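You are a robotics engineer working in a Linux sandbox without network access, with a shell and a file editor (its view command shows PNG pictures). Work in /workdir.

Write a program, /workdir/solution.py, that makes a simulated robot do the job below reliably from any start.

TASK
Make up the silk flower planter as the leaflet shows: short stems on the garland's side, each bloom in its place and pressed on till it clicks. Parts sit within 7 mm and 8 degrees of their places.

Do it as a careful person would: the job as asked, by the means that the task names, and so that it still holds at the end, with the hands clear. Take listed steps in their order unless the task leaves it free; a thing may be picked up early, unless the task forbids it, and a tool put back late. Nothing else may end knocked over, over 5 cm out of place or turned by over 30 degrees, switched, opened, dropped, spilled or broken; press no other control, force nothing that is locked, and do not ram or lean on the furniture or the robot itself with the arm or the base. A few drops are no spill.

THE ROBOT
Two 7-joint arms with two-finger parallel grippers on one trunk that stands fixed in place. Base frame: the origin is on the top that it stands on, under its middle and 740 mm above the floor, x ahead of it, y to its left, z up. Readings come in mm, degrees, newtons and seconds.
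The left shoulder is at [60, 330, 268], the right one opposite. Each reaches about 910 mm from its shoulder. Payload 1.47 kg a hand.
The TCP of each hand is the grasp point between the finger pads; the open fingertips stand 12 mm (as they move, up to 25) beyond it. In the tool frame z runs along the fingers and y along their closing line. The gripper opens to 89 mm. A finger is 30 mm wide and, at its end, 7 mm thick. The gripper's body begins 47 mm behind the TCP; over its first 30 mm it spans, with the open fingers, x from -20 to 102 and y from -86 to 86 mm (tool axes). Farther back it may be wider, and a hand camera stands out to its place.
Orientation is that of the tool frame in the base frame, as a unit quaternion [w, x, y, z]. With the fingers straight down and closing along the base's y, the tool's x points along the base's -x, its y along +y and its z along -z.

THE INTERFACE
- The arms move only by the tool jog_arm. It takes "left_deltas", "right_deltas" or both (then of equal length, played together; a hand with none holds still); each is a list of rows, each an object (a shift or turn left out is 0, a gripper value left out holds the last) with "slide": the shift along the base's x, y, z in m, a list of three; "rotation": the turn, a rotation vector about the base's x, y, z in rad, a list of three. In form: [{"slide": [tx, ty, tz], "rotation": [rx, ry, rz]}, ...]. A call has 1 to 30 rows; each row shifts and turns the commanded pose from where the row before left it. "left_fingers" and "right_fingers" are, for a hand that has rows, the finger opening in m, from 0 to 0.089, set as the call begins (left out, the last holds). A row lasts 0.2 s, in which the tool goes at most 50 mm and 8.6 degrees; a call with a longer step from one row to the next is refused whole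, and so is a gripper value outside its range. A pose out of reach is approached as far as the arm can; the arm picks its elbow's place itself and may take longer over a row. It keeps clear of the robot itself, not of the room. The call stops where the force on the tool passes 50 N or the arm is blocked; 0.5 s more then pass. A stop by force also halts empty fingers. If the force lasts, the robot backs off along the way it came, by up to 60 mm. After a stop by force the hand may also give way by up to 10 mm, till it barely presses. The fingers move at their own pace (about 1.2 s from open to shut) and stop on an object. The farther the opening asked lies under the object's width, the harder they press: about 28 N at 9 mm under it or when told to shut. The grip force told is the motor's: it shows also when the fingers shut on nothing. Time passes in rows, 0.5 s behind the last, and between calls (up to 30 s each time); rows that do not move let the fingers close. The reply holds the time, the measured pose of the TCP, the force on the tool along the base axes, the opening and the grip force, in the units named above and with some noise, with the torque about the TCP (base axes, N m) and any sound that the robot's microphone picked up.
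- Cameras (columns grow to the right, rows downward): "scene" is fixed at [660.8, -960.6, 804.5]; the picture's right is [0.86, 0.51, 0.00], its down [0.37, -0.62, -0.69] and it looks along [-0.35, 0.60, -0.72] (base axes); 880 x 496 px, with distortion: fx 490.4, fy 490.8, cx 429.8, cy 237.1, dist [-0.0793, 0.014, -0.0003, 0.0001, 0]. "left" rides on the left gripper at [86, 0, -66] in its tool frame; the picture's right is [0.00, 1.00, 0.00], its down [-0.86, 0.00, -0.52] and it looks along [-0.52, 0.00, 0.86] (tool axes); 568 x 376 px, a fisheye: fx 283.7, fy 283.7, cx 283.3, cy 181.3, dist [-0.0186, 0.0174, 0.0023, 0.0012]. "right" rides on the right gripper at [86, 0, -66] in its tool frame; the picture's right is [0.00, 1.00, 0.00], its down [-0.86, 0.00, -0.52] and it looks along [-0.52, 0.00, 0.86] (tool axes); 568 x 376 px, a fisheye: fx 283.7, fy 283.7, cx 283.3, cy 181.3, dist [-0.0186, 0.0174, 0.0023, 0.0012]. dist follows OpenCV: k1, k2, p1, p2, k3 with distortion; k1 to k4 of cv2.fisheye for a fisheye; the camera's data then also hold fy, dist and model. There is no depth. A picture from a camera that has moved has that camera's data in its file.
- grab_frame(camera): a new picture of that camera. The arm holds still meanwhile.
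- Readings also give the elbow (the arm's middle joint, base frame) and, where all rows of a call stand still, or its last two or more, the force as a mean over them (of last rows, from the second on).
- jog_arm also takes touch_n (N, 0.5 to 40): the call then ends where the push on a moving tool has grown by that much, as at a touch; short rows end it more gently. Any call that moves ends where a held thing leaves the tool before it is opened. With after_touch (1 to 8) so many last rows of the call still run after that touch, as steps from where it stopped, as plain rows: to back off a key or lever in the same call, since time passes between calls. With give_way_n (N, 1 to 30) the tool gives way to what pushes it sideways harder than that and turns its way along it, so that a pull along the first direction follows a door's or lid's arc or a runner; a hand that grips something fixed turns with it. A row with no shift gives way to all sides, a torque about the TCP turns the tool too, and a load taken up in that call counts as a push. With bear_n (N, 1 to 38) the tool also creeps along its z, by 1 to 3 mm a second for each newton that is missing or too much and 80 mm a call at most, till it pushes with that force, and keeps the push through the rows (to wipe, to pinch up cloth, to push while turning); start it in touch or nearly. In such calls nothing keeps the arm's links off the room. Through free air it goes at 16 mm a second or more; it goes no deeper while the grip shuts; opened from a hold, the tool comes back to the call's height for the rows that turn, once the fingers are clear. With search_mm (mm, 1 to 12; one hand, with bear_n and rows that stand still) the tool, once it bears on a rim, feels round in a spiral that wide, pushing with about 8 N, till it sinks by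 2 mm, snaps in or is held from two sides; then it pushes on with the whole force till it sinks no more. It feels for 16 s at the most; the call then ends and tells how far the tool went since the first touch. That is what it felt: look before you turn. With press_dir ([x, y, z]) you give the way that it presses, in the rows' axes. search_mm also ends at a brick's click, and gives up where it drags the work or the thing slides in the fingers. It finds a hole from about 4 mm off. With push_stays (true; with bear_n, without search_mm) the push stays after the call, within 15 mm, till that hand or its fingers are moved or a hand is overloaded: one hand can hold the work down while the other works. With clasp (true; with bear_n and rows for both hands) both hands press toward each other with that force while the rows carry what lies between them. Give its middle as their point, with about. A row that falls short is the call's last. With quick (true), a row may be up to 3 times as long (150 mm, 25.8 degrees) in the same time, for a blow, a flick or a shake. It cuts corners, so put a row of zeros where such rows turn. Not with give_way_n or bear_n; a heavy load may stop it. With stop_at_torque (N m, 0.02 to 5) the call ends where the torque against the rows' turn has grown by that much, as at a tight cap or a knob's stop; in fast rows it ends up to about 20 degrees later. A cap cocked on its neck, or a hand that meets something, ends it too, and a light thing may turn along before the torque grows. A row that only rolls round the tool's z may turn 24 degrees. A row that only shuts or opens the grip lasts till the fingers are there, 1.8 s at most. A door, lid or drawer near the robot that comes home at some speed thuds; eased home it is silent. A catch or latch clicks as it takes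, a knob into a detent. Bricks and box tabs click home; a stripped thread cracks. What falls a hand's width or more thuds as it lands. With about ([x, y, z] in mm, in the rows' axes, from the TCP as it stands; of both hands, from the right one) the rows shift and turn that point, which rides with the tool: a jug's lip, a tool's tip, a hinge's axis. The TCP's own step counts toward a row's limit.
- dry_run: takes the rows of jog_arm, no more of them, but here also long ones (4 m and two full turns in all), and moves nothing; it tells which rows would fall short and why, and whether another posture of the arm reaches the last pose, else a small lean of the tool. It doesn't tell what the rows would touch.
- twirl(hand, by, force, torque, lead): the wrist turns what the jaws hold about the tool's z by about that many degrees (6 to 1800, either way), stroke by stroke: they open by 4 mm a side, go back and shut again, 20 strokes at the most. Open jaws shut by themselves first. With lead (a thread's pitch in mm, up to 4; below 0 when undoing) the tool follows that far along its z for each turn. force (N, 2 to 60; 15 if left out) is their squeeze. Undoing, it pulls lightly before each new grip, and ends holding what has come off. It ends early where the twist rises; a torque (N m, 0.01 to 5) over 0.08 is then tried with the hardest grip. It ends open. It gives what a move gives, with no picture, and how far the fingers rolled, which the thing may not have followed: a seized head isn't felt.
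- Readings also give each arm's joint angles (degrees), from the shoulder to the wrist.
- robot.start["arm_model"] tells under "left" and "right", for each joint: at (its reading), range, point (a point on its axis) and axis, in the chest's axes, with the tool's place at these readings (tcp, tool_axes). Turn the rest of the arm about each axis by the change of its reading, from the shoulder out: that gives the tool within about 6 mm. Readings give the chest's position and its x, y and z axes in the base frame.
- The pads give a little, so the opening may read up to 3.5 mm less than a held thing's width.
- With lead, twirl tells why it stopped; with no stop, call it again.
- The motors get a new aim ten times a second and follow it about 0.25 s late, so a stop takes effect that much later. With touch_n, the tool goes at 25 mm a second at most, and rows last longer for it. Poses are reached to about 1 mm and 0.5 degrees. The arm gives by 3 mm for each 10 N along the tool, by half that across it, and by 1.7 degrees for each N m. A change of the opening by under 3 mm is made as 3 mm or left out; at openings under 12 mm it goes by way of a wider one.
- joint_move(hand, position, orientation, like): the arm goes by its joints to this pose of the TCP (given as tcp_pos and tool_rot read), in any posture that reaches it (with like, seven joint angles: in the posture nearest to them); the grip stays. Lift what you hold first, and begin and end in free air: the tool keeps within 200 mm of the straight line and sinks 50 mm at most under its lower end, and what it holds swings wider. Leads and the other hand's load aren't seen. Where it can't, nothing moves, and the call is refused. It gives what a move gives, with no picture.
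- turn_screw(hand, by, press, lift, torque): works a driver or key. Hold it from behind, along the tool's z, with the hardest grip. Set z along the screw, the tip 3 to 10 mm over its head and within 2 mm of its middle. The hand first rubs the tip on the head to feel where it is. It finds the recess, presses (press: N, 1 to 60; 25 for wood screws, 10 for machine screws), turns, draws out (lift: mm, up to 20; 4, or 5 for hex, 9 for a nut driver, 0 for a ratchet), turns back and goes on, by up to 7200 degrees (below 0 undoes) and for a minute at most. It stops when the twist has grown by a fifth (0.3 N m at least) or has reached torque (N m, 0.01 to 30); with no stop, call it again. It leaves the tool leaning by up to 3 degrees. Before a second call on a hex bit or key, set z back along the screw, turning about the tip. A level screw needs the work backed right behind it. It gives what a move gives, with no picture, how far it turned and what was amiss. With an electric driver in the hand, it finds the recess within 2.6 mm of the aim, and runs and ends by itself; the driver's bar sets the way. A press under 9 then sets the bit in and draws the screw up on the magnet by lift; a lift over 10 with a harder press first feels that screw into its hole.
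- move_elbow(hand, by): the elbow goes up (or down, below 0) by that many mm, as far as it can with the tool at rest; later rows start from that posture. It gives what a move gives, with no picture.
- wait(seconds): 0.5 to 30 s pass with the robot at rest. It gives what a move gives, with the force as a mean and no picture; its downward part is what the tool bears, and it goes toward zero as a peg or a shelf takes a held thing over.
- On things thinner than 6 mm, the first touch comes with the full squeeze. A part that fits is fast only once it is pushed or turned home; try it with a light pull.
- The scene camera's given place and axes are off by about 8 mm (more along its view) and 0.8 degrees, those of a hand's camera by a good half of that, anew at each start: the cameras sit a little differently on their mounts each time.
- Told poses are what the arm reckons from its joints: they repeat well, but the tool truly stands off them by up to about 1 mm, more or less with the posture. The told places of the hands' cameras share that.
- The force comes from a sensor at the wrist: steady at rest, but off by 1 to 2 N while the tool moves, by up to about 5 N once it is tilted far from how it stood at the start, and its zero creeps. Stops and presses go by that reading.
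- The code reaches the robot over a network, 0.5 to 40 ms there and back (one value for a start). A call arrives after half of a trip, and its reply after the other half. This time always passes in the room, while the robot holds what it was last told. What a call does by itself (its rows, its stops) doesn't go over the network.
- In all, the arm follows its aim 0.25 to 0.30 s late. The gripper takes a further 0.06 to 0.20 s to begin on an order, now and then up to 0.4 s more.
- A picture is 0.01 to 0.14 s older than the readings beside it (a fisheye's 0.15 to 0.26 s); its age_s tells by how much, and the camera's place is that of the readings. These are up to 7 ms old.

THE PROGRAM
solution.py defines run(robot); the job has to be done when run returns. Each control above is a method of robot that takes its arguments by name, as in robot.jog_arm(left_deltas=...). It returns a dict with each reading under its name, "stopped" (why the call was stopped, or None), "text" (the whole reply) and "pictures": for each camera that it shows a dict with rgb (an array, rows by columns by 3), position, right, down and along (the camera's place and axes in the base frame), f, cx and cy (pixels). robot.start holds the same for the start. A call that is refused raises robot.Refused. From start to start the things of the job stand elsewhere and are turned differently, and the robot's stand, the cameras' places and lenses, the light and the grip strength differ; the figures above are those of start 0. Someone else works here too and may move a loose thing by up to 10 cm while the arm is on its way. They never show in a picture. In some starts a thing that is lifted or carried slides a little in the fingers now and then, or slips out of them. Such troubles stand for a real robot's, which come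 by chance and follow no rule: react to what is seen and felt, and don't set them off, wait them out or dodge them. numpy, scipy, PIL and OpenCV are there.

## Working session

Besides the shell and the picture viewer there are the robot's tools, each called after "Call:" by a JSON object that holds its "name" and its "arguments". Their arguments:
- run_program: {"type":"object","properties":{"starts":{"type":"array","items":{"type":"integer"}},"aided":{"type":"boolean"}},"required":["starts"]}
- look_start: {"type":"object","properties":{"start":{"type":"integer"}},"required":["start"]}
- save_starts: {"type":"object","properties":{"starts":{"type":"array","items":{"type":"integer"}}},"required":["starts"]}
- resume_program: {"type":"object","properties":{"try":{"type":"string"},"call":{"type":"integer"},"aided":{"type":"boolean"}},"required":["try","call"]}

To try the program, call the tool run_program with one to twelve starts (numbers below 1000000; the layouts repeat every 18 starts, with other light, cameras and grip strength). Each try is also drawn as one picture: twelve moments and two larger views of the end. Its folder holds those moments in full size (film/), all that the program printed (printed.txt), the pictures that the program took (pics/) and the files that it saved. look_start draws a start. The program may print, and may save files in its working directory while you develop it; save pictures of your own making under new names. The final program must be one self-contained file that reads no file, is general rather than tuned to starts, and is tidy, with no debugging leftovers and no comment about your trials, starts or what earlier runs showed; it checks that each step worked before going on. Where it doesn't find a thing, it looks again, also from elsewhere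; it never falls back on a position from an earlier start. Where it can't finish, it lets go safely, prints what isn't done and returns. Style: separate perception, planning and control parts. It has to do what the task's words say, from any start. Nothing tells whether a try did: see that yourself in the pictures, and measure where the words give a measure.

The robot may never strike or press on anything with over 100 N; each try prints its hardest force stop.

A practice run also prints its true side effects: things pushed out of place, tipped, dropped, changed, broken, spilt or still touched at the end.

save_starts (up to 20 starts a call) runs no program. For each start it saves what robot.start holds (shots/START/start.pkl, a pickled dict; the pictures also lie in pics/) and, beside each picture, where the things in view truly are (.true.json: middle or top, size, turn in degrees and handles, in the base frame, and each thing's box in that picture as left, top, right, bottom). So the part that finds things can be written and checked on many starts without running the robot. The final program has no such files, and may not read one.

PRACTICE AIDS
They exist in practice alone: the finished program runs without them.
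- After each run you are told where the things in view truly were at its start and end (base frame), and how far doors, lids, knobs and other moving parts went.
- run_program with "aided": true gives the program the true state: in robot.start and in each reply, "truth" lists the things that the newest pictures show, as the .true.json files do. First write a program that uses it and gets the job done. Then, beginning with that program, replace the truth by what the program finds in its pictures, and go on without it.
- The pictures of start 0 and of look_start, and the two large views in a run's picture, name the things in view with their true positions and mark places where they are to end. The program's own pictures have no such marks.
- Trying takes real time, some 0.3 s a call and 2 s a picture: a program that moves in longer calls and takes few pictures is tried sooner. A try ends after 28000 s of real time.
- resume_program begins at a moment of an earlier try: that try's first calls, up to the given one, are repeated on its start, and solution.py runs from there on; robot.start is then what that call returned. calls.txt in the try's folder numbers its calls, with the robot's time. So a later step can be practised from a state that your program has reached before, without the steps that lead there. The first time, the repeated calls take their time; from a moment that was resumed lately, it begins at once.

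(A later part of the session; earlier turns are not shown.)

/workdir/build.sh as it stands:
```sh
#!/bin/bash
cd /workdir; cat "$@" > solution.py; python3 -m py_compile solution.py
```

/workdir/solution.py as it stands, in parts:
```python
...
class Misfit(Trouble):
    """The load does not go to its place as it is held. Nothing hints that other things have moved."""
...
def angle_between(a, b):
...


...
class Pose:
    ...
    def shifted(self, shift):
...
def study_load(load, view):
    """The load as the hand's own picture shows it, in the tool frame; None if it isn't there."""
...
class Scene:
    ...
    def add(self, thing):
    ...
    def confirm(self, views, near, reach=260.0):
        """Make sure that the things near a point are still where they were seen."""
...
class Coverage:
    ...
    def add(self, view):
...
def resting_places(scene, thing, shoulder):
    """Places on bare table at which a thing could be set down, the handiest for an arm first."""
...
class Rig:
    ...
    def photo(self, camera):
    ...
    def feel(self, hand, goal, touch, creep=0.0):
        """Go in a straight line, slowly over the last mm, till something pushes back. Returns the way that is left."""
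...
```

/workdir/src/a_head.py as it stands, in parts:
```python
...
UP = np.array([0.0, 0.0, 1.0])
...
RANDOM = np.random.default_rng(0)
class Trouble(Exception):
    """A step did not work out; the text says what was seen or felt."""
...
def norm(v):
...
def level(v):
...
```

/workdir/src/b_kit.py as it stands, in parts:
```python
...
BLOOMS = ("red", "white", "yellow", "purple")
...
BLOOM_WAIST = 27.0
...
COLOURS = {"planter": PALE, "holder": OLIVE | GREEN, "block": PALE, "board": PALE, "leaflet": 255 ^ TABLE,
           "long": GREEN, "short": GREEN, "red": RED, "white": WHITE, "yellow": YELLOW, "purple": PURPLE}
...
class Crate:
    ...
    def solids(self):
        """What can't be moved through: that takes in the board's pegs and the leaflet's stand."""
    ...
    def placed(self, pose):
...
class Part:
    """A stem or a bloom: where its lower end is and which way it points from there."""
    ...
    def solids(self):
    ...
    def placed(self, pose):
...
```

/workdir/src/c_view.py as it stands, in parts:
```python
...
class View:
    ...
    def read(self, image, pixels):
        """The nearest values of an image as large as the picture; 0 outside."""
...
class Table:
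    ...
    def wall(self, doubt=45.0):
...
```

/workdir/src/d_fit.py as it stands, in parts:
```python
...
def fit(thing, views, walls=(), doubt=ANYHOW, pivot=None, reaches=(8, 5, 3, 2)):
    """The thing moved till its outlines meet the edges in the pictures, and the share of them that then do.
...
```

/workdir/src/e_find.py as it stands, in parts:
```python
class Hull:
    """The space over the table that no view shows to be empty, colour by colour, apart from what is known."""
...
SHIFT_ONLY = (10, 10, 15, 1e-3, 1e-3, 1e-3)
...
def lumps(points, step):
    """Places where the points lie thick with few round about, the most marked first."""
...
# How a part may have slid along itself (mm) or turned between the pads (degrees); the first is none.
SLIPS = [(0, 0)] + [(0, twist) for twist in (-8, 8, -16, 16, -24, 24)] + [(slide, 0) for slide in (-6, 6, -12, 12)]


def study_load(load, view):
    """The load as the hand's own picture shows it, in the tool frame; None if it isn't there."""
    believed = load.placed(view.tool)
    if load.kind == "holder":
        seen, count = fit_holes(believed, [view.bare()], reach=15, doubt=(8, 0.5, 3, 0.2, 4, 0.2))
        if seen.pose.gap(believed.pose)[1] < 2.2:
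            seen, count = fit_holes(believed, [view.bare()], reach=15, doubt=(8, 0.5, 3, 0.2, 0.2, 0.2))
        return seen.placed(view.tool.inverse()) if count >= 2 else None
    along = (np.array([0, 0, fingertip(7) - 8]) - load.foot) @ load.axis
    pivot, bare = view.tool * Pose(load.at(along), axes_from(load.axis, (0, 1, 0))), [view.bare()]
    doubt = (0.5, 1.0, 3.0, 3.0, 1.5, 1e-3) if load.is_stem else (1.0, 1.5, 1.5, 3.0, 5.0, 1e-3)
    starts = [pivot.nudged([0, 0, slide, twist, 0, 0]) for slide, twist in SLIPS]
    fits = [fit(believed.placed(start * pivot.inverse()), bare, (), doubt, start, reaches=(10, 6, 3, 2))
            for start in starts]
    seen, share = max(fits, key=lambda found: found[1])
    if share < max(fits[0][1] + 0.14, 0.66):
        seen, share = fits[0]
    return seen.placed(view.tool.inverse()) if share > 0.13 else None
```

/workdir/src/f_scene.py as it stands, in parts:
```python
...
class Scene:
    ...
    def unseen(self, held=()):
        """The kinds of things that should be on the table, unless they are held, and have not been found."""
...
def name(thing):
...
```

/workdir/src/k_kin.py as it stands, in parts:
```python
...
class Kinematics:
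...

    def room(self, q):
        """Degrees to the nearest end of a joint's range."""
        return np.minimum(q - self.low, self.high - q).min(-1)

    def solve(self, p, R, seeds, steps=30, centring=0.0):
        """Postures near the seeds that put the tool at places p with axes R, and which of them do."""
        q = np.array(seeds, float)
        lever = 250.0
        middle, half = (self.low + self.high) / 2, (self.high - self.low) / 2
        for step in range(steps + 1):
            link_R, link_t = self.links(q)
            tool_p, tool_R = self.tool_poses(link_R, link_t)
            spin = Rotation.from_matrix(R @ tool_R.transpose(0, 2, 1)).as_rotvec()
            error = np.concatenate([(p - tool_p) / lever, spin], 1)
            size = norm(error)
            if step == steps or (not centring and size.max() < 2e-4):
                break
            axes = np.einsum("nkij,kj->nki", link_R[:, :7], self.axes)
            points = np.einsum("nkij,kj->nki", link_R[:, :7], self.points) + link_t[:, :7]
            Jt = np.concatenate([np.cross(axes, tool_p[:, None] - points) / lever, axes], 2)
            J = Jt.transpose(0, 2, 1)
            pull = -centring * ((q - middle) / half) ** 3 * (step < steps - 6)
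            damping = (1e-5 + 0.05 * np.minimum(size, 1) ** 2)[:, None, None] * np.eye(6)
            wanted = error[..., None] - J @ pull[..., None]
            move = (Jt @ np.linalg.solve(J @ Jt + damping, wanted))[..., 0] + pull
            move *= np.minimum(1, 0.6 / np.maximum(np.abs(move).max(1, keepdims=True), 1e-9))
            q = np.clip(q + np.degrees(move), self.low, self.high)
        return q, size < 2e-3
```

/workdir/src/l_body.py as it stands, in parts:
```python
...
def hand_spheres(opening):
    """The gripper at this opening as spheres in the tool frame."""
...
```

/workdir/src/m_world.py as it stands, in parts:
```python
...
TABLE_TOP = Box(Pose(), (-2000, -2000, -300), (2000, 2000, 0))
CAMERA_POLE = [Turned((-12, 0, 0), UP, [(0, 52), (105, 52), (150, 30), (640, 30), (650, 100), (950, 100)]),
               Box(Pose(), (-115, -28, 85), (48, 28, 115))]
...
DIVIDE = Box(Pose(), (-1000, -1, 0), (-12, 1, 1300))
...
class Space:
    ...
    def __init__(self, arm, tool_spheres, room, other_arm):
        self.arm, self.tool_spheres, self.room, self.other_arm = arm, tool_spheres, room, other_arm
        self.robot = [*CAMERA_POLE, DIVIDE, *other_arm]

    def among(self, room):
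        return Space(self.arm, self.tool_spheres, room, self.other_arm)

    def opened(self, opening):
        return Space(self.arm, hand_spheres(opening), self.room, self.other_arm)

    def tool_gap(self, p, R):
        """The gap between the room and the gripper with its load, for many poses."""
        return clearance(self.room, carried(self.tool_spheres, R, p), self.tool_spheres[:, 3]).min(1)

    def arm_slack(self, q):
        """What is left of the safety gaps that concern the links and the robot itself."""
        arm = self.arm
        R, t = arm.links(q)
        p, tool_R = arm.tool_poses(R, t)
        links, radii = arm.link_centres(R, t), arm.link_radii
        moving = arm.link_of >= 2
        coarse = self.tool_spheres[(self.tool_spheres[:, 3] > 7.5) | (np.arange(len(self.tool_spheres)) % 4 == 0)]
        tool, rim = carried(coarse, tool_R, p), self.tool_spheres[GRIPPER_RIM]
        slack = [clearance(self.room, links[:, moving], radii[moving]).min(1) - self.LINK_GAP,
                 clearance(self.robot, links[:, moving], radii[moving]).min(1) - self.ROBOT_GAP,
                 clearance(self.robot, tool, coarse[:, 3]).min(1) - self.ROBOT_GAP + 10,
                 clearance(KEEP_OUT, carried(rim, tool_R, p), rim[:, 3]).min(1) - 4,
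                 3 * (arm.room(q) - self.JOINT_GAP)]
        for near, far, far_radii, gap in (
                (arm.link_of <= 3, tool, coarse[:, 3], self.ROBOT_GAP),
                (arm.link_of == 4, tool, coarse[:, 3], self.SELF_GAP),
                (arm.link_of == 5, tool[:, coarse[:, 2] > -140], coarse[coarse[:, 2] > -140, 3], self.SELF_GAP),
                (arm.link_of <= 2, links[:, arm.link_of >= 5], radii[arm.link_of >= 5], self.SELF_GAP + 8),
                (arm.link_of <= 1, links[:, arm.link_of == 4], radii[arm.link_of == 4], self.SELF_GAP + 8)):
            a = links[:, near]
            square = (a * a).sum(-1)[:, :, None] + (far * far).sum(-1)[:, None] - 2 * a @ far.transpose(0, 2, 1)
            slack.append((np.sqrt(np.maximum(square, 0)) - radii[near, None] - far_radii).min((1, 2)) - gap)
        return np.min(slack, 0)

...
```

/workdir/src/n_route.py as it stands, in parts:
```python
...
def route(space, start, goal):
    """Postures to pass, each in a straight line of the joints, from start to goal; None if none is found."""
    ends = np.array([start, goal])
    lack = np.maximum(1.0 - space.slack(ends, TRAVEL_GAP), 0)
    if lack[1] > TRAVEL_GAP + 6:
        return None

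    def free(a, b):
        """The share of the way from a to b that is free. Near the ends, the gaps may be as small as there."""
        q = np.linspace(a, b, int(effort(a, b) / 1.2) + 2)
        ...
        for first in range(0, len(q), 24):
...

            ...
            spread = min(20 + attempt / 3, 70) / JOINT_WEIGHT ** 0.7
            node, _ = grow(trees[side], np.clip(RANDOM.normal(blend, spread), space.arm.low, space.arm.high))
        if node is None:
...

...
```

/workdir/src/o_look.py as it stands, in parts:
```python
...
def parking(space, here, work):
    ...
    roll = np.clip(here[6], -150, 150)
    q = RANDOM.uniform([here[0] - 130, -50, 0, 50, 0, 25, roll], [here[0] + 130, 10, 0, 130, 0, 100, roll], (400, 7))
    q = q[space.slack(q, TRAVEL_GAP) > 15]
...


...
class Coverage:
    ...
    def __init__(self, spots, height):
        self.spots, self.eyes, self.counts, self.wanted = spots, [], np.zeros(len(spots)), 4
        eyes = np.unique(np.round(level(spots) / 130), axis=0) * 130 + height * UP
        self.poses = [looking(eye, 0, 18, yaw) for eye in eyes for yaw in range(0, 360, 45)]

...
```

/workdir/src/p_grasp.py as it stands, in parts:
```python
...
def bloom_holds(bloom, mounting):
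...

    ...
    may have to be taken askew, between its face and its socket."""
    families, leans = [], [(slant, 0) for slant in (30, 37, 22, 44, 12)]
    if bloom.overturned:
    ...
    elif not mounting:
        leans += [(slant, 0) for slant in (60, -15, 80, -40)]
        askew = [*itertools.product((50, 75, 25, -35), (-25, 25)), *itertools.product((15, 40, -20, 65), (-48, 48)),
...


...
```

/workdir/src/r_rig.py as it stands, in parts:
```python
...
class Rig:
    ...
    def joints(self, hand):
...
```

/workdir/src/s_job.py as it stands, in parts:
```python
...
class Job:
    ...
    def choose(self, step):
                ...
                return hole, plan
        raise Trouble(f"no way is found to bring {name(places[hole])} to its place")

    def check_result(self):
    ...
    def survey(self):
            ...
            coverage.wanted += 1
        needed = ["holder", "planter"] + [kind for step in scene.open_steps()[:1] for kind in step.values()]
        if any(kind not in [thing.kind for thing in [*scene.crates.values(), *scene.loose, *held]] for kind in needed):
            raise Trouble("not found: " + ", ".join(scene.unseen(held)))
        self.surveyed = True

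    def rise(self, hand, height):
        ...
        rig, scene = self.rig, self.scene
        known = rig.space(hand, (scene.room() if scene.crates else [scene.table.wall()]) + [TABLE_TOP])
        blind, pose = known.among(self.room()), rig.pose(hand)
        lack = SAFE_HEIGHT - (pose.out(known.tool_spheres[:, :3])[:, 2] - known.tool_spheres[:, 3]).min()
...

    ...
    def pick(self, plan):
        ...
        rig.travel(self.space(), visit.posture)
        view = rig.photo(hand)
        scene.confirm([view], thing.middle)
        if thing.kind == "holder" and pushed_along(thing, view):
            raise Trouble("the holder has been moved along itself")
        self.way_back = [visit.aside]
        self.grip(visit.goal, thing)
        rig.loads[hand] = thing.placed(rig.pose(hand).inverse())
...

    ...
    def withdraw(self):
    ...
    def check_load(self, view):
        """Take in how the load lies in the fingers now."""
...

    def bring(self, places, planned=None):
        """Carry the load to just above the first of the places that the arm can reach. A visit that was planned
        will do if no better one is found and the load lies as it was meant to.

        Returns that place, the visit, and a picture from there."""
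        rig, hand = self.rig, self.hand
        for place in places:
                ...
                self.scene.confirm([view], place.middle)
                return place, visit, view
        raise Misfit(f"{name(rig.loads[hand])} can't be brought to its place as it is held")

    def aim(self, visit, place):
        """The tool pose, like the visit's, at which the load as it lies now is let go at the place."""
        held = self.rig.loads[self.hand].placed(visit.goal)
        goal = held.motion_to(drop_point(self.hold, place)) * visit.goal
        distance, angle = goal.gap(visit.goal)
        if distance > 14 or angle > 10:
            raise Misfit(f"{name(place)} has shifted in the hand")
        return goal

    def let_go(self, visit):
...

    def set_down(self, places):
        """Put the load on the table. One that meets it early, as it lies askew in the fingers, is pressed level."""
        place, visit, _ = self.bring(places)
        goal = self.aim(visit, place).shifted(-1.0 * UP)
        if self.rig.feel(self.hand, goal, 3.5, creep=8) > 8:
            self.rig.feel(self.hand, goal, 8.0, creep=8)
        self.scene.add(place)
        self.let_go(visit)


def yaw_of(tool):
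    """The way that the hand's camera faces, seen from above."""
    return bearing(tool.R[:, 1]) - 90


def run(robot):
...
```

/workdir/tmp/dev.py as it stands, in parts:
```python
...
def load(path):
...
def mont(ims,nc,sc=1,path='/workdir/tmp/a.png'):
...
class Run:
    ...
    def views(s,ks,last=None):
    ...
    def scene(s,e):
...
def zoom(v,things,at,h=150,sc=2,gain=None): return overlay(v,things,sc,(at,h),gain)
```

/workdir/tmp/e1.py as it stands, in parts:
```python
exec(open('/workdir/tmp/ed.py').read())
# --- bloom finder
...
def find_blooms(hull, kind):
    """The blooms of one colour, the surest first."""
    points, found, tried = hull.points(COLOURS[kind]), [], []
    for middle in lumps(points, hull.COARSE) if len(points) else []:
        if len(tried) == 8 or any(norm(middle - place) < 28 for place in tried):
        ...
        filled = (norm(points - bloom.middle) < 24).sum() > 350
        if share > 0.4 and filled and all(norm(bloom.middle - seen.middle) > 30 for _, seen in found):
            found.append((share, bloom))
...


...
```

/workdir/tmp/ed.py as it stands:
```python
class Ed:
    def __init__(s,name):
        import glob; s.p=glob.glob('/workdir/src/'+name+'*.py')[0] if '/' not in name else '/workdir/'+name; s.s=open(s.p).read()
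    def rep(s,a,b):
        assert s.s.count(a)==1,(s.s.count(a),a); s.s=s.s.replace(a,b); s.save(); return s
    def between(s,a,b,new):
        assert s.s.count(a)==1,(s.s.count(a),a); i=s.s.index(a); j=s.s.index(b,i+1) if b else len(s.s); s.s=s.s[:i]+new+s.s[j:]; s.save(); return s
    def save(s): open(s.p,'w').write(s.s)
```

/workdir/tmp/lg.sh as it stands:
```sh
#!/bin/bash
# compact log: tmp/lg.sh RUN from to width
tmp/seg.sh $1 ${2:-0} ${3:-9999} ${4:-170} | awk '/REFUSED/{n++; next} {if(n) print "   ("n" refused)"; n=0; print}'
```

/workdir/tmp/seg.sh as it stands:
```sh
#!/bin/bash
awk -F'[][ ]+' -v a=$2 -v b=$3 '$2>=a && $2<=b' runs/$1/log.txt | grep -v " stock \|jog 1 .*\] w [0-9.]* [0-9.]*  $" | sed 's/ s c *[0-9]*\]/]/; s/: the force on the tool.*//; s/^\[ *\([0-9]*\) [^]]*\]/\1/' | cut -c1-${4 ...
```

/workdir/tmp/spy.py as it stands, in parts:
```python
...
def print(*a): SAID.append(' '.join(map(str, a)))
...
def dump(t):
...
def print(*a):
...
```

View /workdir/tmp/a.png

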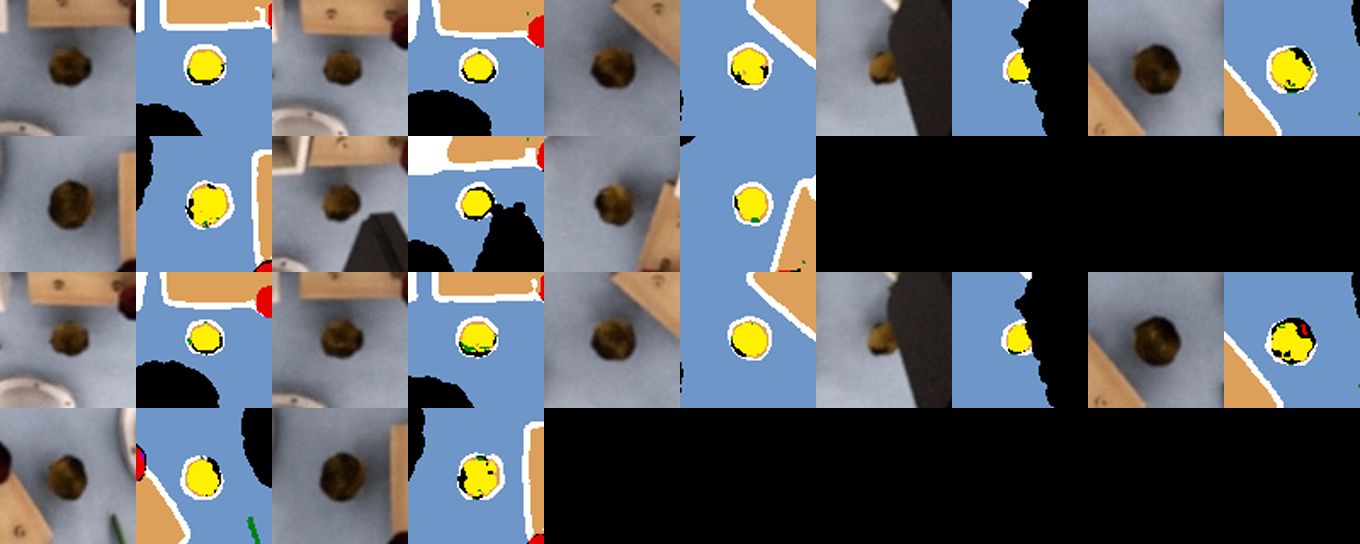

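```bash
cd /workdir; cat > tmp/w5.py <<'E'
exec(open('/workdir/tmp/dev.py').read())
from multiprocessing import Pool
def cands(hull,kind):
    points, found, tried = hull.points(COLOURS[kind]), [], []
    for middle in lumps(points, hull.COARSE) if len(points) else []:
        if len(tried) == 8 or any(norm(middle - place) < 28 for place in tried): continue
        for _ in range(3): middle = points[norm(points - middle) < 24].mean(0)
        tried.append(middle)
        bloom, share = fit(Part(kind, middle - BLOOM_WAIST * UP, UP), hull.views, hull.walls, SHIFT_ONLY)
        found.append((len(tried),share,(norm(points - bloom.middle) < 24).sum(),bloom.middle))
    return found
def one(f):
    nm=f.split('/')[-2]; R=Run(nm); out=[]
    es=[e for e in R.E if e['what']=='stock']
    for e in es[:3]:
        V=R.views(e['views']); sc=R.scene(e)
        standing=[solid for key in sc.mounted for solid in sc.standing(*key).solids()]
        hull=Hull(V,sc.table,sc.crates.values(),sc.fixtures+standing)
        T=[t for v in V for t in (v.truth or []) if t['name'].endswith('bloom')]
        for kind in BLOOMS:
            for k,share,n,m in cands(hull,kind):
                known=min([norm(p.middle-m) for p in sc.loose if p.kind==kind]+[999])
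                tr=min([norm(np.array(t['centre'])-m) for t in T]+[999])
                out.append((nm,e['n'],kind,k,share,n,m,known,tr))
    return out
fs=sorted(glob.glob('/workdir/runs/03[2-9]_*/data.pkl')+glob.glob('/workdir/runs/025_*/data.pkl'))[::-1]
with Pool(2) as P: out=sum(P.map(one,fs,chunksize=1),[])
pickle.dump(out,open('/workdir/tmp/cands.pkl','wb'))
E
OMP_NUM_THREADS=1 timeout 575 python3 tmp/w5.py; cat > tmp/w6.py <<'E'
import pickle,numpy as np
np.set_printoptions(suppress=True,precision=2,linewidth=200)
out=pickle.load(open('/workdir/tmp/cands.pkl','rb'))
for kind in ('red','white','yellow','purple'):
    o=[x for x in out if x[2]==kind]; good=[x for x in o if x[7]<10]
    print(kind,len(o),'known',len(good),'share',np.percentile([x[4] for x in good],[0,1,5,50]),'fill',np.percentile([x[5] for x in good],[0,1,5,50]),'rank',np.bincount([x[3] for x in good]))
    for x in o:
        if x[7]>=10 and x[4]>0.15 and x[5]>200: print('    ',x[0],x[1],'rank',x[3],'share %.2f fill %d'%x[4:6],x[6].round(),'known %.0f truth %.0f'%x[7:])
E
python3 tmp/w6.py
```

```text
red 200 known 198 share [0.45 0.51 0.59 0.86] fill [ 407.    702.85 1321.7  1541.  ] rank [  0 101  96   1]
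     032_start54 127 rank 1 share 0.39 fill 571 [ 495. -530.   45.] known 164 truth 999
     025_start47 109 rank 3 share 0.32 fill 792 [ 574. -369.   37.] known 17 truth 999
white 599 known 94 share [0.61 0.62 0.65 0.82] fill [1026.  1035.3 1158.  1524. ] rank [ 0 93  1]
     039_start99 48 rank 3 share 0.16 fill 710 [ 77. 432.  23.] known 999 truth 931
     039_start99 48 rank 5 share 0.15 fill 769 [-86. 269.  24.] known 999 truth 859
     039_start99 48 rank 6 share 0.21 fill 716 [-42. 311.  25.] known 999 truth 872
     039_start99 48 rank 7 share 0.20 fill 813 [112. 470.  22.] known 999 truth 956
     039_start99 48 rank 8 share 0.17 fill 761 [137. 498.  20.] known 999 truth 976
     039_start106 48 rank 1 share 0.86 fill 1554 [114. 148.  27.] known 999 truth 7
     039_start106 48 rank 6 share 0.18 fill 1201 [  30. -455.   13.] known 999 truth 424
     039_start106 48 rank 7 share 0.16 fill 1515 [ -77. -310.   38.] known 999 truth 364
     039_start106 66 rank 1 share 0.85 fill 1526 [114. 148.  27.] known 999 truth 7
     039_start106 66 rank 3 share 0.19 fill 1812 [ 163. -588.   13.] known 999 truth 527
     039_start106 66 rank 4 share 0.19 fill 1424 [ -91. -343.    7.] known 999 truth 396
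     039_start106 66 rank 8 share 0.16 fill 1605 [  25. -456.    9.] known 999 truth 427
     039_start106 96 rank 1 share 0.86 fill 1554 [114. 148.  27.] known 999 truth 7
     039_start106 96 rank 2 share 0.23 fill 1542 [-193. -196.   38.] known 999 truth 389
     039_start106 96 rank 4 share 0.21 fill 1049 [-168. -148.   97.] known 999 truth 346
     039_start106 96 rank 6 share 0.21 fill 1477 [-134. -297.    8.] known 999 truth 399
     039_start106 96 rank 7 share 0.17 fill 1390 [-103. -332.    5.] known 999 truth 398
     037_start94 52 rank 4 share 0.37 fill 219 [ 470. -175.   -2.] known 401 truth 999
     037_start92 50 rank 7 share 0.32 fill 299 [545. 104.   1.] known 482 truth 999
     037_start92 312 rank 2 share 0.19 fill 1083 [799. -64.  18.] known 348 truth 999
     037_start92 312 rank 7 share 0.34 fill 273 [543. 104.   2.] known 482 truth 999
     037_start91 51 rank 4 share 0.21 fill 527 [547. 131.   8.] known 534 truth 999
     037_start91 51 rank 5 share 0.17 fill 382 [519. 158.   2.] known 559 truth 999
     037_start91 51 rank 6 share 0.38 fill 368 [477. 203.   3.] known 604 truth 999
     037_start91 51 rank 7 share 0.37 fill 333 [-17. 331.  20.] known 893 truth 999
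     037_start91 239 rank 3 share 0.18 fill 470 [547. 131.   3.] known 534 truth 999
     037_start91 239 rank 4 share 0.18 fill 386 [523. 154.   1.] known 555 truth 999
     037_start91 239 rank 6 share 0.36 fill 314 [-19. 334.  25.] known 897 truth 999
     037_start91 239 rank 7 share 0.17 fill 363 [157. 584.  23.] known 999 truth 999
     037_start89 51 rank 2 share 0.17 fill 302 [ 500. -144.   -1.] known 240 truth 999
     037_start89 424 rank 2 share 0.23 fill 1373 [703.  -2.  64.] known 394 truth 999
     037_start89 424 rank 3 share 0.18 fill 464 [557. -90.   8.] known 263 truth 999
     037_start89 424 rank 4 share 0.17 fill 334 [ 508. -137.   -1.] known 243 truth 999
     037_start88 51 rank 4 share 0.22 fill 310 [778. 171.  82.] known 666 truth 999
     037_start88 456 rank 5 share 0.34 fill 277 [ 521. -153.    3.] known 507 truth 999
     037_start87 52 rank 2 share 0.32 fill 307 [ 491. -148.    1.] known 516 truth 999
     037_start87 52 rank 3 share 0.53 fill 250 [ -19. -331.   29.] known 422 truth 999
     037_start87 52 rank 4 share 0.25 fill 277 [380. 107.  21.] known 348 truth 999
     037_start87 52 rank 5 share 0.18 fill 300 [ 563. -143.   26.] known 578 truth 999
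     037_start86 446 rank 1 share 0.16 fill 1526 [ 698. -139.   77.] known 362 truth 999
     037_start85 49 rank 4 share 0.19 fill 282 [ -86. -271.   33.] known 453 truth 999
     037_start85 330 rank 6 share 0.32 fill 236 [580.  55.   4.] known 527 truth 999
     037_start84 249 rank 4 share 0.16 fill 235 [537. -65.  37.] known 288 truth 999
     036_start82 50 rank 4 share 0.19 fill 452 [ 605. -251.    8.] known 679 truth 397
     036_start82 50 rank 6 share 0.19 fill 407 [ 561. -294.    9.] known 697 truth 402
     036_start82 50 rank 7 share 0.20 fill 415 [ 337. -521.    5.] known 859 truth 515
     036_start82 50 rank 8 share 0.21 fill 352 [ 404. -454.    5.] known 802 truth 469
     036_start82 146 rank 4 share 0.16 fill 448 [665. -23.   7.] known 539 truth 341
     036_start82 146 rank 5 share 0.18 fill 494 [ 598. -256.   11.] known 680 truth 396
     036_start82 146 rank 7 share 0.20 fill 433 [ 372. -486.    6.] known 828 truth 488
     036_start82 146 rank 8 share 0.16 fill 467 [ 308. -549.    8.] known 885 truth 538
     036_start81 51 rank 2 share 0.19 fill 1237 [-55. 305.  23.] known 999 truth 873
     036_start81 51 rank 6 share 0.17 fill 1220 [187. 548.  19.] known 999 truth 999
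     036_start81 51 rank 7 share 0.19 fill 1332 [124. 490.  16.] known 999 truth 972
     036_start81 51 rank 8 share 0.16 fill 1176 [151. 519.  13.] known 999 truth 993
     036_start81 529 rank 1 share 0.17 fill 1248 [ 65. 431.  13.] known 999 truth 999
     036_start81 529 rank 4 share 0.16 fill 1232 [193. 563.  11.] known 999 truth 999
     036_start81 529 rank 5 share 0.19 fill 1171 [128. 500.  10.] known 999 truth 999
     036_start81 529 rank 6 share 0.17 fill 1295 [ 97. 459.  18.] known 999 truth 999
     036_start81 529 rank 7 share 0.16 fill 1241 [158. 527.  12.] known 999 truth 999
     036_start70 50 rank 8 share 0.32 fill 261 [ 522. -153.    2.] known 507 truth 296
     036_start70 146 rank 5 share 0.18 fill 474 [595. -96.   7.] known 539 truth 327
     036_start70 146 rank 7 share 0.16 fill 357 [ 170. -589.   21.] known 738 truth 528
     036_start70 146 rank 8 share 0.31 fill 285 [ 522. -153.    1.] known 507 truth 296
     036_start70 200 rank 4 share 0.16 fill 410 [622. -75.   1.] known 555 truth 345
     036_start70 200 rank 7 share 0.34 fill 280 [ 522. -153.    2.] known 507 truth 296
     036_start63 51 rank 5 share 0.21 fill 664 [-46. 311.  22.] known 999 truth 874
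     036_start63 51 rank 8 share 0.19 fill 481 [136. 505.  15.] known 999 truth 983
     036_start63 237 rank 5 share 0.17 fill 626 [ 72. 426.  23.] known 999 truth 927
     036_start63 237 rank 7 share 0.22 fill 628 [-47. 311.  22.] known 999 truth 874
     036_start63 237 rank 8 share 0.16 fill 679 [-86. 269.  24.] known 999 truth 859
     034_start67 44 rank 2 share 0.18 fill 229 [594.  49.  -3.] known 529 truth 365
     034_start67 361 rank 1 share 0.16 fill 349 [ 464. -337.  108.] known 999 truth 85
     033_start71 264 rank 2 share 0.20 fill 436 [ 432. -117.   65.] known 173 truth 999
     033_start70 50 rank 3 share 0.16 fill 441 [597. -94.  12.] known 539 truth 999
     033_start70 50 rank 8 share 0.33 fill 270 [ 522. -153.    2.] known 507 truth 999
     033_start70 441 rank 2 share 0.16 fill 332 [ 538. -140.   -1.] known 513 truth 999
     033_start70 441 rank 3 share 0.21 fill 388 [ 478. -139.  151.] known 479 truth 999
     033_start70 441 rank 4 share 0.20 fill 388 [ -60. -248.   99.] known 437 truth 999
     033_start69 52 rank 3 share 0.34 fill 276 [ 492. -148.   -0.] known 518 truth 999
     033_start67 50 rank 2 share 0.24 fill 215 [556.  46.  30.] known 509 truth 999
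     033_start67 50 rank 3 share 0.31 fill 259 [583.  56.  -0.] known 530 truth 999
     033_start67 50 rank 4 share 0.15 fill 214 [ 460. -367.   60.] known 131 truth 999
     033_start67 50 rank 5 share 0.30 fill 226 [ 503. -406.   37.] known 159 truth 999
     033_start65 50 rank 2 share 0.19 fill 276 [536. 143.  -1.] known 597 truth 999
     033_start64 49 rank 2 share 0.17 fill 527 [501. -95.  65.] known 491 truth 999
     033_start64 49 rank 3 share 0.19 fill 309 [ 575. -110.    1.] known 543 truth 999
     033_start64 350 rank 3 share 0.16 fill 401 [630. -60.   8.] known 538 truth 999
     033_start64 350 rank 5 share 0.35 fill 268 [ 565. -120.    1.] known 546 truth 999
     033_start63 51 rank 3 share 0.18 fill 660 [-40. 318.  22.] known 999 truth 999
     033_start63 51 rank 6 share 0.19 fill 628 [ 73. 428.  23.] known 999 truth 999
     033_start63 471 rank 3 share 0.15 fill 811 [-91. 272.  20.] known 999 truth 999
     033_start63 471 rank 4 share 0.17 fill 562 [166. 535.  15.] known 999 truth 999
     033_start63 471 rank 5 share 0.16 fill 652 [-38. 298.  45.] known 999 truth 999
     033_start63 471 rank 6 share 0.22 fill 542 [115. 486.  13.] known 999 truth 999
     033_start63 471 rank 7 share 0.19 fill 488 [135. 508.  12.] known 999 truth 999
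     033_start63 657 rank 4 share 0.17 fill 640 [ 75. 432.  21.] known 999 truth 999
     033_start63 657 rank 5 share 0.20 fill 601 [-43. 319.  18.] known 999 truth 999
     033_start62 52 rank 2 share 0.15 fill 299 [198. 561.  19.] known 977 truth 999
     033_start62 52 rank 3 share 0.16 fill 271 [528. 159.  -3.] known 602 truth 999
     033_start62 52 rank 4 share 0.18 fill 311 [ 82. 433.  25.] known 875 truth 999
     033_start62 52 rank 7 share 0.17 fill 283 [136. 499.  19.] known 926 truth 999
     033_start62 605 rank 2 share 0.19 fill 315 [ 81. 432.  25.] known 999 truth 999
     033_start61 54 rank 3 share 0.16 fill 256 [ 560. -112.   -1.] known 519 truth 999
     033_start60 47 rank 3 share 0.16 fill 464 [660.  29.   9.] known 581 truth 999
     033_start60 47 rank 4 share 0.16 fill 629 [ 66. 432.  17.] known 999 truth 999
     033_start60 47 rank 5 share 0.18 fill 634 [146. 516.  15.] known 999 truth 999
     033_start60 47 rank 7 share 0.22 fill 662 [115. 482.  18.] known 999 truth 999
     032_start59 50 rank 2 share 0.18 fill 401 [ 516. -110.   69.] known 577 truth 999
     032_start59 50 rank 3 share 0.73 fill 298 [71. 75.  4.] known 308 truth 999
     032_start59 50 rank 4 share 0.16 fill 516 [515. 369. 109.] known 341 truth 999
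     032_start59 50 rank 5 share 0.18 fill 291 [ 107. -525.   18.] known 888 truth 999
     032_start59 50 rank 7 share 0.16 fill 245 [534. 413.  93.] known 360 truth 999
     032_start58 50 rank 1 share 0.73 fill 1090 [ 92. -46.  27.] known 999 truth 999
     032_start58 50 rank 2 share 0.20 fill 1708 [705.  -2.  19.] known 999 truth 999
     032_start58 50 rank 3 share 0.23 fill 1430 [705.  16.  51.] known 999 truth 999
     032_start58 74 rank 2 share 0.20 fill 1693 [705.  -2.  20.] known 616 truth 999
     032_start58 74 rank 4 share 0.20 fill 1609 [704.  10.  38.] known 616 truth 999
     032_start57 54 rank 2 share 0.36 fill 237 [788. 109.  -2.] known 745 truth 999
     032_start57 54 rank 3 share 0.19 fill 378 [756. 182.  75.] known 719 truth 999
     032_start56 52 rank 5 share 0.16 fill 473 [609.  37.  10.] known 406 truth 999
     032_start56 52 rank 6 share 0.15 fill 591 [320. 535.  10.] known 956 truth 999
     032_start56 52 rank 8 share 0.24 fill 504 [381. 475.   8.] known 879 truth 999
     032_start56 653 rank 2 share 0.17 fill 400 [595.  53.   5.] known 999 truth 999
     032_start56 653 rank 3 share 0.35 fill 390 [543. 107.   4.] known 999 truth 999
     032_start56 653 rank 6 share 0.18 fill 313 [ 83. 430.  32.] known 999 truth 999
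     032_start53 51 rank 3 share 0.19 fill 403 [561. -87.  11.] known 266 truth 999
     032_start53 51 rank 4 share 0.19 fill 688 [ 119. -541.   17.] known 576 truth 999
     032_start53 51 rank 5 share 0.18 fill 584 [  72. -485.   23.] known 542 truth 999
     032_start53 51 rank 6 share 0.17 fill 403 [  35. -448.   22.] known 528 truth 999
     032_start53 51 rank 7 share 0.15 fill 323 [ 519. -125.   -1.] known 245 truth 999
     032_start52 52 rank 5 share 0.16 fill 305 [ 535. -143.   -0.] known 512 truth 999
     032_start52 115 rank 2 share 0.52 fill 294 [ -19. -329.   31.] known 494 truth 999
     032_start52 115 rank 3 share 0.31 fill 282 [ 520. -153.    3.] known 506 truth 999
     032_start52 263 rank 2 share 0.15 fill 530 [ 466. -133.  195.] known 481 truth 999
     032_start52 263 rank 4 share 0.15 fill 325 [ -26. -322.    6.] known 490 truth 999
     032_start52 263 rank 5 share 0.17 fill 264 [ 548. -132.   -1.] known 517 truth 999
     032_start52 263 rank 6 share 0.31 fill 264 [ 521. -154.   -1.] known 508 truth 999
     032_start51 52 rank 2 share 0.28 fill 268 [ 491. -149.   -3.] known 517 truth 999
     032_start51 52 rank 3 share 0.17 fill 218 [ 561. -141.   23.] known 577 truth 999
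     032_start51 415 rank 4 share 0.35 fill 303 [ 489. -147.    4.] known 514 truth 999
     032_start49 429 rank 3 share 0.20 fill 270 [552.  43.  37.] known 504 truth 999
     032_start49 429 rank 4 share 0.36 fill 274 [582.  56.   2.] known 529 truth 999
     032_start48 50 rank 3 share 0.16 fill 350 [639.  -6.   0.] known 394 truth 999
     032_start48 50 rank 6 share 0.32 fill 274 [559. -60.  -0.] known 313 truth 999
     032_start48 483 rank 2 share 0.21 fill 525 [533. -68.  45.] known 288 truth 999
     032_start48 483 rank 5 share 0.19 fill 280 [559. -63.   1.] known 314 truth 999
     032_start48 483 rank 6 share 0.16 fill 208 [598. -37.  -8.] known 352 truth 999
     025_start47 49 rank 2 share 0.15 fill 1320 [ 66. 430.  16.] known 863 truth 999
     025_start47 49 rank 3 share 0.24 fill 1356 [-46. 314.  21.] known 793 truth 999
     025_start47 49 rank 5 share 0.18 fill 1315 [140. 511.  11.] known 926 truth 999
     025_start47 49 rank 7 share 0.16 fill 1166 [-118.  247.   16.] known 769 truth 999
     025_start47 109 rank 2 share 0.15 fill 1268 [161. 532.  12.] known 944 truth 999
     025_start47 109 rank 3 share 0.16 fill 1047 [ 66. 440.   8.] known 873 truth 999
     025_start47 109 rank 4 share 0.19 fill 1274 [-45. 316.  19.] known 794 truth 999
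     025_start47 109 rank 5 share 0.17 fill 697 [471. 133. 171.] known 582 truth 999
     025_start47 109 rank 6 share 0.19 fill 1266 [118. 490.  10.] known 910 truth 999
     025_start47 109 rank 7 share 0.17 fill 1078 [-149.  217.   15.] known 761 truth 999
     025_start47 421 rank 2 share 0.21 fill 1259 [-46. 318.  16.] known 796 truth 999
     025_start47 421 rank 3 share 0.16 fill 1596 [134. 492.  21.] known 908 truth 999
     025_start47 421 rank 5 share 0.18 fill 1462 [116. 480.  17.] known 900 truth 999
     025_start47 421 rank 6 share 0.18 fill 1089 [-146.  220.   15.] known 762 truth 999
     025_start47 421 rank 7 share 0.16 fill 1146 [-105.  261.   16.] known 773 truth 999
     025_start46 503 rank 2 share 0.18 fill 247 [ 580. -102.   -1.] known 999 truth 999
     025_start45 51 rank 5 share 0.28 fill 287 [558. 158.   1.] known 754 truth 999
     025_start44 52 rank 2 share 0.43 fill 217 [498. 190.  -2.] known 622 truth 999
     025_start44 52 rank 3 share 0.17 fill 212 [735. -59.  -3.] known 537 truth 999
     025_start44 188 rank 2 share 0.21 fill 558 [ 579. -508.   65.] known 277 truth 999
     025_start44 188 rank 3 share 0.45 fill 261 [ 596. -555.   14.] known 307 truth 999
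     025_start43 50 rank 3 share 0.17 fill 274 [ 574. -101.   -2.] known 524 truth 999
     025_start43 50 rank 4 share 0.35 fill 292 [ 535. -133.   -1.] known 515 truth 999
     025_start43 147 rank 3 share 0.15 fill 281 [582. -94.  -1.] known 526 truth 999
     025_start43 147 rank 4 share 0.31 fill 270 [ 535. -132.    0.] known 515 truth 999
     025_start42 48 rank 2 share 0.22 fill 574 [520.  90.  49.] known 607 truth 999
     025_start42 48 rank 3 share 0.17 fill 233 [583.  92.  -7.] known 621 truth 999
     025_start42 406 rank 2 share 0.22 fill 428 [532.  95.  40.] known 614 truth 999
     025_start41 52 rank 2 share 0.48 fill 229 [ -18. -333.   30.] known 720 truth 999
     025_start41 52 rank 4 share 0.20 fill 205 [ 517. -109.   68.] known 577 truth 999
     025_start40 49 rank 2 share 0.20 fill 260 [337. 206.  19.] known 353 truth 999
     025_start40 119 rank 2 share 0.24 fill 1675 [276. 173.  14.] known 288 truth 999
     025_start40 119 rank 3 share 0.27 fill 1972 [260. 191.  53.] known 293 truth 999
     025_start40 119 rank 4 share 0.30 fill 1950 [253. 195.  31.] known 291 truth 999
     025_start40 119 rank 6 share 0.16 fill 595 [454. 368.  24.] known 551 truth 999
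     025_start40 119 rank 7 share 0.19 fill 903 [312. 253.  41.] known 373 truth 999
     025_start40 161 rank 2 share 0.24 fill 1675 [276. 173.  14.] known 288 truth 999
     025_start40 161 rank 3 share 0.27 fill 1972 [260. 191.  53.] known 293 truth 999
     025_start40 161 rank 4 share 0.30 fill 1950 [253. 195.  31.] known 291 truth 999
     025_start40 161 rank 6 share 0.16 fill 595 [454. 368.  24.] known 551 truth 999
     025_start40 161 rank 7 share 0.19 fill 903 [312. 253.  41.] known 374 truth 999
     025_start38 48 rank 3 share 0.21 fill 453 [610.  39.  10.] known 408 truth 999
     025_start38 48 rank 4 share 0.16 fill 376 [575.  73.   1.] known 445 truth 999
     025_start38 48 rank 6 share 0.15 fill 206 [ -65. -256.   50.] known 706 truth 999
     025_start38 662 rank 1 share 0.18 fill 330 [566.  83.   1.] known 999 truth 999
     025_start36 51 rank 2 share 0.16 fill 305 [716. -70.   1.] known 321 truth 999
     025_start36 51 rank 5 share 0.16 fill 259 [ 710. -166.  106.] known 239 truth 999
     025_start36 247 rank 2 share 0.20 fill 807 [653. 184.  26.] known 562 truth 999
     025_start36 247 rank 3 share 0.25 fill 364 [640.  60.  78.] known 440 truth 999
     025_start36 247 rank 4 share 0.21 fill 748 [623. 218.  24.] known 595 truth 999
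     025_start36 247 rank 5 share 0.18 fill 417 [537. 314.  11.] known 699 truth 999
     025_start36 247 rank 6 share 0.31 fill 497 [633. 142. 117.] known 527 truth 999
     025_start36 247 rank 7 share 0.20 fill 687 [598. 240.  29.] known 619 truth 999
     025_start36 247 rank 8 share 0.17 fill 439 [502. 348.  14.] known 737 truth 999
     025_start36 304 rank 2 share 0.20 fill 1165 [ 697. -173.   95.] known 225 truth 999
     025_start36 304 rank 8 share 0.16 fill 437 [489. 276.  74.] known 670 truth 999
yellow 209 known 204 share [0.33 0.38 0.47 0.72] fill [ 776.    852.44  969.05 1184.  ] rank [  0 104 100]
purple 109 known 103 share [0.61 0.63 0.66 0.79] fill [ 710.   1198.12 1239.9  1494.  ] rank [  0 103]
     025_start46 744 rank 1 share 0.74 fill 214 [343. 292. 167.] known 999 truth 999
     025_start46 744 rank 2 share 0.74 fill 213 [343. 292. 167.] known 999 truth 999
```

```bash
cd /workdir; cat > tmp/e2.py <<'E'
exec(open('/workdir/tmp/ed.py').read())
e=Ed('e_')
e.rep('''    """The blooms of one colour, the surest first."""
    points, found, tried = hull.points(COLOURS[kind]), [], []
''','''    """The blooms of one colour, the surest first. Much else is white, so a white one must show more of its outline."""
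    points, found, tried = hull.points(COLOURS[kind]), [], []
    least = 0.45 if kind == "white" else 0.25
''').rep('len(tried) == 8','len(tried) == 5').rep('if share > 0.4 and filled','if share > least and filled')
e.rep('''SLIPS = [(0, 0)] + [(0, twist) for twist in (-8, 8, -16, 16, -24, 24)] + [(slide, 0) for slide in (-6, 6, -12, 12)]
''','''SLIPS = [(0, 0)] + [(0, twist) for twist in (-8, 8, -16, 16, -24, 24)] + [(slide, 0) for slide in (-6, 6, -12, 12)]
BLOOM_SLIPS = SLIPS + [(0, twist) for twist in (-34, 34, -45, 45, -57, 57)]
''').rep('''for slide, twist in SLIPS]
''','''for slide, twist in (SLIPS if load.is_stem else BLOOM_SLIPS)]
''')
# --- joint ranges
Ed('k_').between('    def room(self, q):','    def solve(','')
m=Ed('m_')
m.between('''        self.robot = [*CAMERA_POLE, DIVIDE, *other_arm]''','    def tool_gap','''        self.robot = [*CAMERA_POLE, DIVIDE, *other_arm]
        self.low, self.high = arm.low + self.JOINT_GAP, arm.high - self.JOINT_GAP

    def _but(self, **changes):
        space = copy.copy(self)
        vars(space).update(changes)
        return space

    def among(self, room):
        return self._but(room=room)

    def opened(self, opening):
        return self._but(tool_spheres=hand_spheres(opening))

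    def including(self, q):
        """With the joints' ranges widened to take in this posture, so that the arm can leave it."""
        return self._but(low=np.minimum(self.low, q - 1), high=np.maximum(self.high, q + 1))

''').rep('self.arm, self.tool_spheres, self.room, self.other_arm = arm, tool_spheres, room, other_arm','self.arm, self.tool_spheres, self.room = arm, tool_spheres, room')
m.rep('3 * (arm.room(q) - self.JOINT_GAP)]','3 * np.minimum(q - self.low, self.high - q).min(1)]')
Ed('n_').rep('''    ends = np.array([start, goal])
''','''    space, ends = space.including(start), np.array([start, goal])
''').rep('space.arm.low, space.arm.high))','space.low, space.high))')
o=Ed('o_')
o.rep('[here[0] - 130, -50, 0, 50','[here[0] - 130, -42, 0, 50')
o.rep('''        eyes = np.unique(np.round(level(spots) / 130), axis=0) * 130 + height * UP
''','''        corner = level(RANDOM.uniform(0, 130, 3))
        eyes = corner + np.unique(np.round(level(spots - corner) / 130), axis=0) * 130 + height * UP
''')
# --- holds
Ed('p_').rep('(30, 37, 22, 44, 12)]','(30, 37, 22, 44)]').rep('for slant in (60, -15, 80, -40)]','for slant in (12, 60, -15, 80, -40)]')
s=Ed('s_')
s.rep('''        known = rig.space(hand, (scene.room() if scene.crates else [scene.table.wall()]) + [TABLE_TOP])
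''','''        room = (scene.room() if scene.crates else [scene.table.wall()]) + [TABLE_TOP]
        known = rig.space(hand, room).including(rig.joints(hand))
''')
s.between('''        needed = ["holder", "planter"] +''','        self.surveyed = True','''        if {"holder", "planter"} & set(scene.unseen(held)):
            raise Trouble("not found: " + ", ".join(scene.unseen(held)))
''')
s.rep('''        raise Trouble(f"no way is found to bring {name(places[hole])} to its place")
''','''        if self.scene.unseen():
            raise Trouble("not found: " + ", ".join(self.scene.unseen()))
        raise Trouble(f"no way is found to bring {name(places[hole])} to its place")
''')
E
python3 tmp/e2.py; grep -n "other_arm\|self.taken\|self.hold\b" src/*.py | cut -c1-170
```

```text
src/m_world.py:62:    def __init__(self, arm, tool_spheres, room, other_arm):
src/m_world.py:64:        self.robot = [*CAMERA_POLE, DIVIDE, *other_arm]
src/p_grasp.py:117:        return self.hold.cost + self.pick.cost
src/s_job.py:12:        self.scene = self.hand = self.hold = self.taken = None
src/s_job.py:98:                rig.fingers(hand, self.hold.opening)
src/s_job.py:106:            self.set_down(resting_places(self.scene, self.taken, self.rig.arms[hand].shoulder))
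src/s_job.py:299:        self.hold, self.taken, visit = plan.hold, thing, plan.pick
src/s_job.py:301:        rig.fingers(hand, self.hold.opening)
src/s_job.py:340:        width = rig.fingers(hand, self.hold.squeeze)
src/s_job.py:342:            rig.fingers(hand, self.hold.opening)
src/s_job.py:371:        self.hold = replace(self.hold, load=rig.loads[hand])
src/s_job.py:381:            visit = best_visit(space, rig.joints(hand), put_visits(self.scene.room(), self.hold, place), picking=False)
src/s_job.py:397:        goal = held.motion_to(drop_point(self.hold, place)) * visit.goal
src/s_job.py:405:        rig.fingers(hand, self.hold.opening)
src/s_job.py:440:        self.sink(self.enter_planter(self.aim(visit, place), drop_point(self.hold, place)), 8.0, 12.0)
src/s_job.py:469:        goal, depth = self.aim(visit, place), sunk(drop_point(self.hold, place))
```

```bash
cd /workdir; cat > tmp/e3.py <<'E'
exec(open('/workdir/tmp/ed.py').read())
s=Ed('s_')
s.rep('self.scene = self.hand = self.hold = self.taken = None','self.scene = self.hand = self.plan = self.hold = None')
s.rep('resting_places(self.scene, self.taken,','resting_places(self.scene, self.plan.thing,')
s.rep('self.hold, self.taken, visit = plan.hold, thing, plan.pick','self.plan, self.hold, visit = plan, plan.hold, plan.pick')
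s.rep('''    def bring(self, places, planned=None):
        """Carry the load to just above the first of the places that the arm can reach. A visit that was planned
        will do if no better one is found and the load lies as it was meant to.

        Returns that place, the visit, and a picture from there."""
''','''    def approach(self, places, planned=None):
        """Carry the load to just above the first of the places that the arm can reach; returns that and the visit.

        A visit that was planned will do if no better one is found and the load lies as it was meant to."""
''')
s.rep('''                view = rig.photo(hand)
                self.check_load(view)
                self.scene.confirm([view], place.middle)
                return place, visit, view
        raise Misfit(f"{name(rig.loads[hand])} can't be brought to its place as it is held")
''','''                return place, visit
        raise Misfit(f"{name(rig.loads[hand])} can't be brought to its place as it is held")

    def bring(self, places, planned=None):
        """Approach a place and check the load and the things round it. Returns the place, the visit and the picture."""
        place, visit = self.approach(places, planned)
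        view = self.rig.photo(self.hand)
        self.check_load(view)
        self.scene.confirm([view], place.middle)
        return place, visit, view
''')
s.between('    def set_down(self, places):','        self.scene.add(place)\n        self.let_go(visit)\n\n\ndef yaw_of','''    def set_down(self, places):
        """Put the load on the table, in a way that suits how it lies in the fingers or else how it was taken.

        One that meets the table early, as it lies askew, is pressed level."""
        try:
            place, visit, _ = self.bring(places)
            goal = self.aim(visit, place)
        except Misfit:
            self.withdraw()
            self.hold = self.plan.hold
            place, visit = self.approach(places)
            goal = visit.goal
        if self.rig.feel(self.hand, goal.shifted(-UP), 3.5, creep=8) > 8:
            self.rig.feel(self.hand, goal.shifted(-UP), 8.0, creep=8)
''')
E
python3 tmp/e3.py; awk 'length>120{print FILENAME": "FNR}' src/*.py; ./build.sh src/*.py tmp/spy.py; python3 -m pyflakes solution.py 2>/dev/null | head; sed -n '/def set_down/,/def yaw_of/p' src/s_job.py
cat > tmp/w7.py <<'E'
exec(open('/workdir/tmp/dev.py').read())
from multiprocessing import Pool
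L=pickle.load(open('/workdir/tmp/loads.pkl','rb'))
def one(nm):
    R=Run(nm); out=[]
    for x in L:
        if x['run']!=nm: continue
        v=R.view(x['k']); s=study_load(v.load,v) or v.load; a=angle_between(s.axis,x['seen'][2])
        if a>1.5: out.append(f"{nm} {x['n']} {x['tag']} {s.kind} changed {a:.1f} from load {angle_between(s.axis,v.load.axis):.1f}")
    return out
with Pool(2) as P: print(len(L)); print('\n'.join(sum(P.map(one,sorted({x['run'] for x in L}),chunksize=1),[])))
E
OMP_NUM_THREADS=1 timeout 560 python3 tmp/w7.py
```

```text
    def set_down(self, places):
        """Put the load on the table, in a way that suits how it lies in the fingers or else how it was taken.

        One that meets the table early, as it lies askew, is pressed level."""
        try:
            place, visit, _ = self.bring(places)
            goal = self.aim(visit, place)
        except Misfit:
            self.withdraw()
            self.hold = self.plan.hold
            place, visit = self.approach(places)
            goal = visit.goal
        if self.rig.feel(self.hand, goal.shifted(-UP), 3.5, creep=8) > 8:
            self.rig.feel(self.hand, goal.shifted(-UP), 8.0, creep=8)
        self.scene.add(place)
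        self.let_go(visit)


def yaw_of(tool):
519
033_start70 445 bring red changed 15.8 from load 33.5
```

```bash
cd /workdir; tmp/lg.sh 033_start70 385 470 170 | grep -v "jog 1 " | head -30; cat > tmp/w8.py <<'E'
exec(open('/workdir/tmp/dev.py').read())
L=pickle.load(open('/workdir/tmp/loads.pkl','rb')); R=Run('033_start70'); ims=[]
for x in L:
    if x['run']=='033_start70' and 380<x['n']<450:
        v=R.view(x['k']); s=study_load(v.load,v) or v.load; p=s.placed(v.tool); print(x['n'],x['tag'],v.load.axis,s.axis)
        ims+=[zoom(v,[Part(*x['seen']).placed(v.tool)],p.middle,150,1.5),zoom(v,[p],p.middle,150,1.5)]
mont(ims,4)
E
python3 tmp/w8.py
```

```text
402 TROUBLE the red bloom does not click ['run', 'run', 'advance', 'press_bloom', 'press']
445 load dfoot [ 2.4 -2.1 -0.4] dang 6.5 | 
448 PLAN left red [167.1 225.4  27. ] -> [395.3 299.1 221.3] mount True cost 0+10+9 open 62
457 restudy red moved [-0.4  0.1 -0.5] 
462    jog 9 [163.4 216.7  34.9] F [ 1.2 -0.2 -1. ] w 61.9 0.1  
465 picked left red [166.7 225.5  26.5] -> [395.3 299.1 221.3] mount True cost 0+5+8 open 62 w 43.9
445 bring [-0.15  0.04 -0.99] [-0.66  0.14 -0.74]
```

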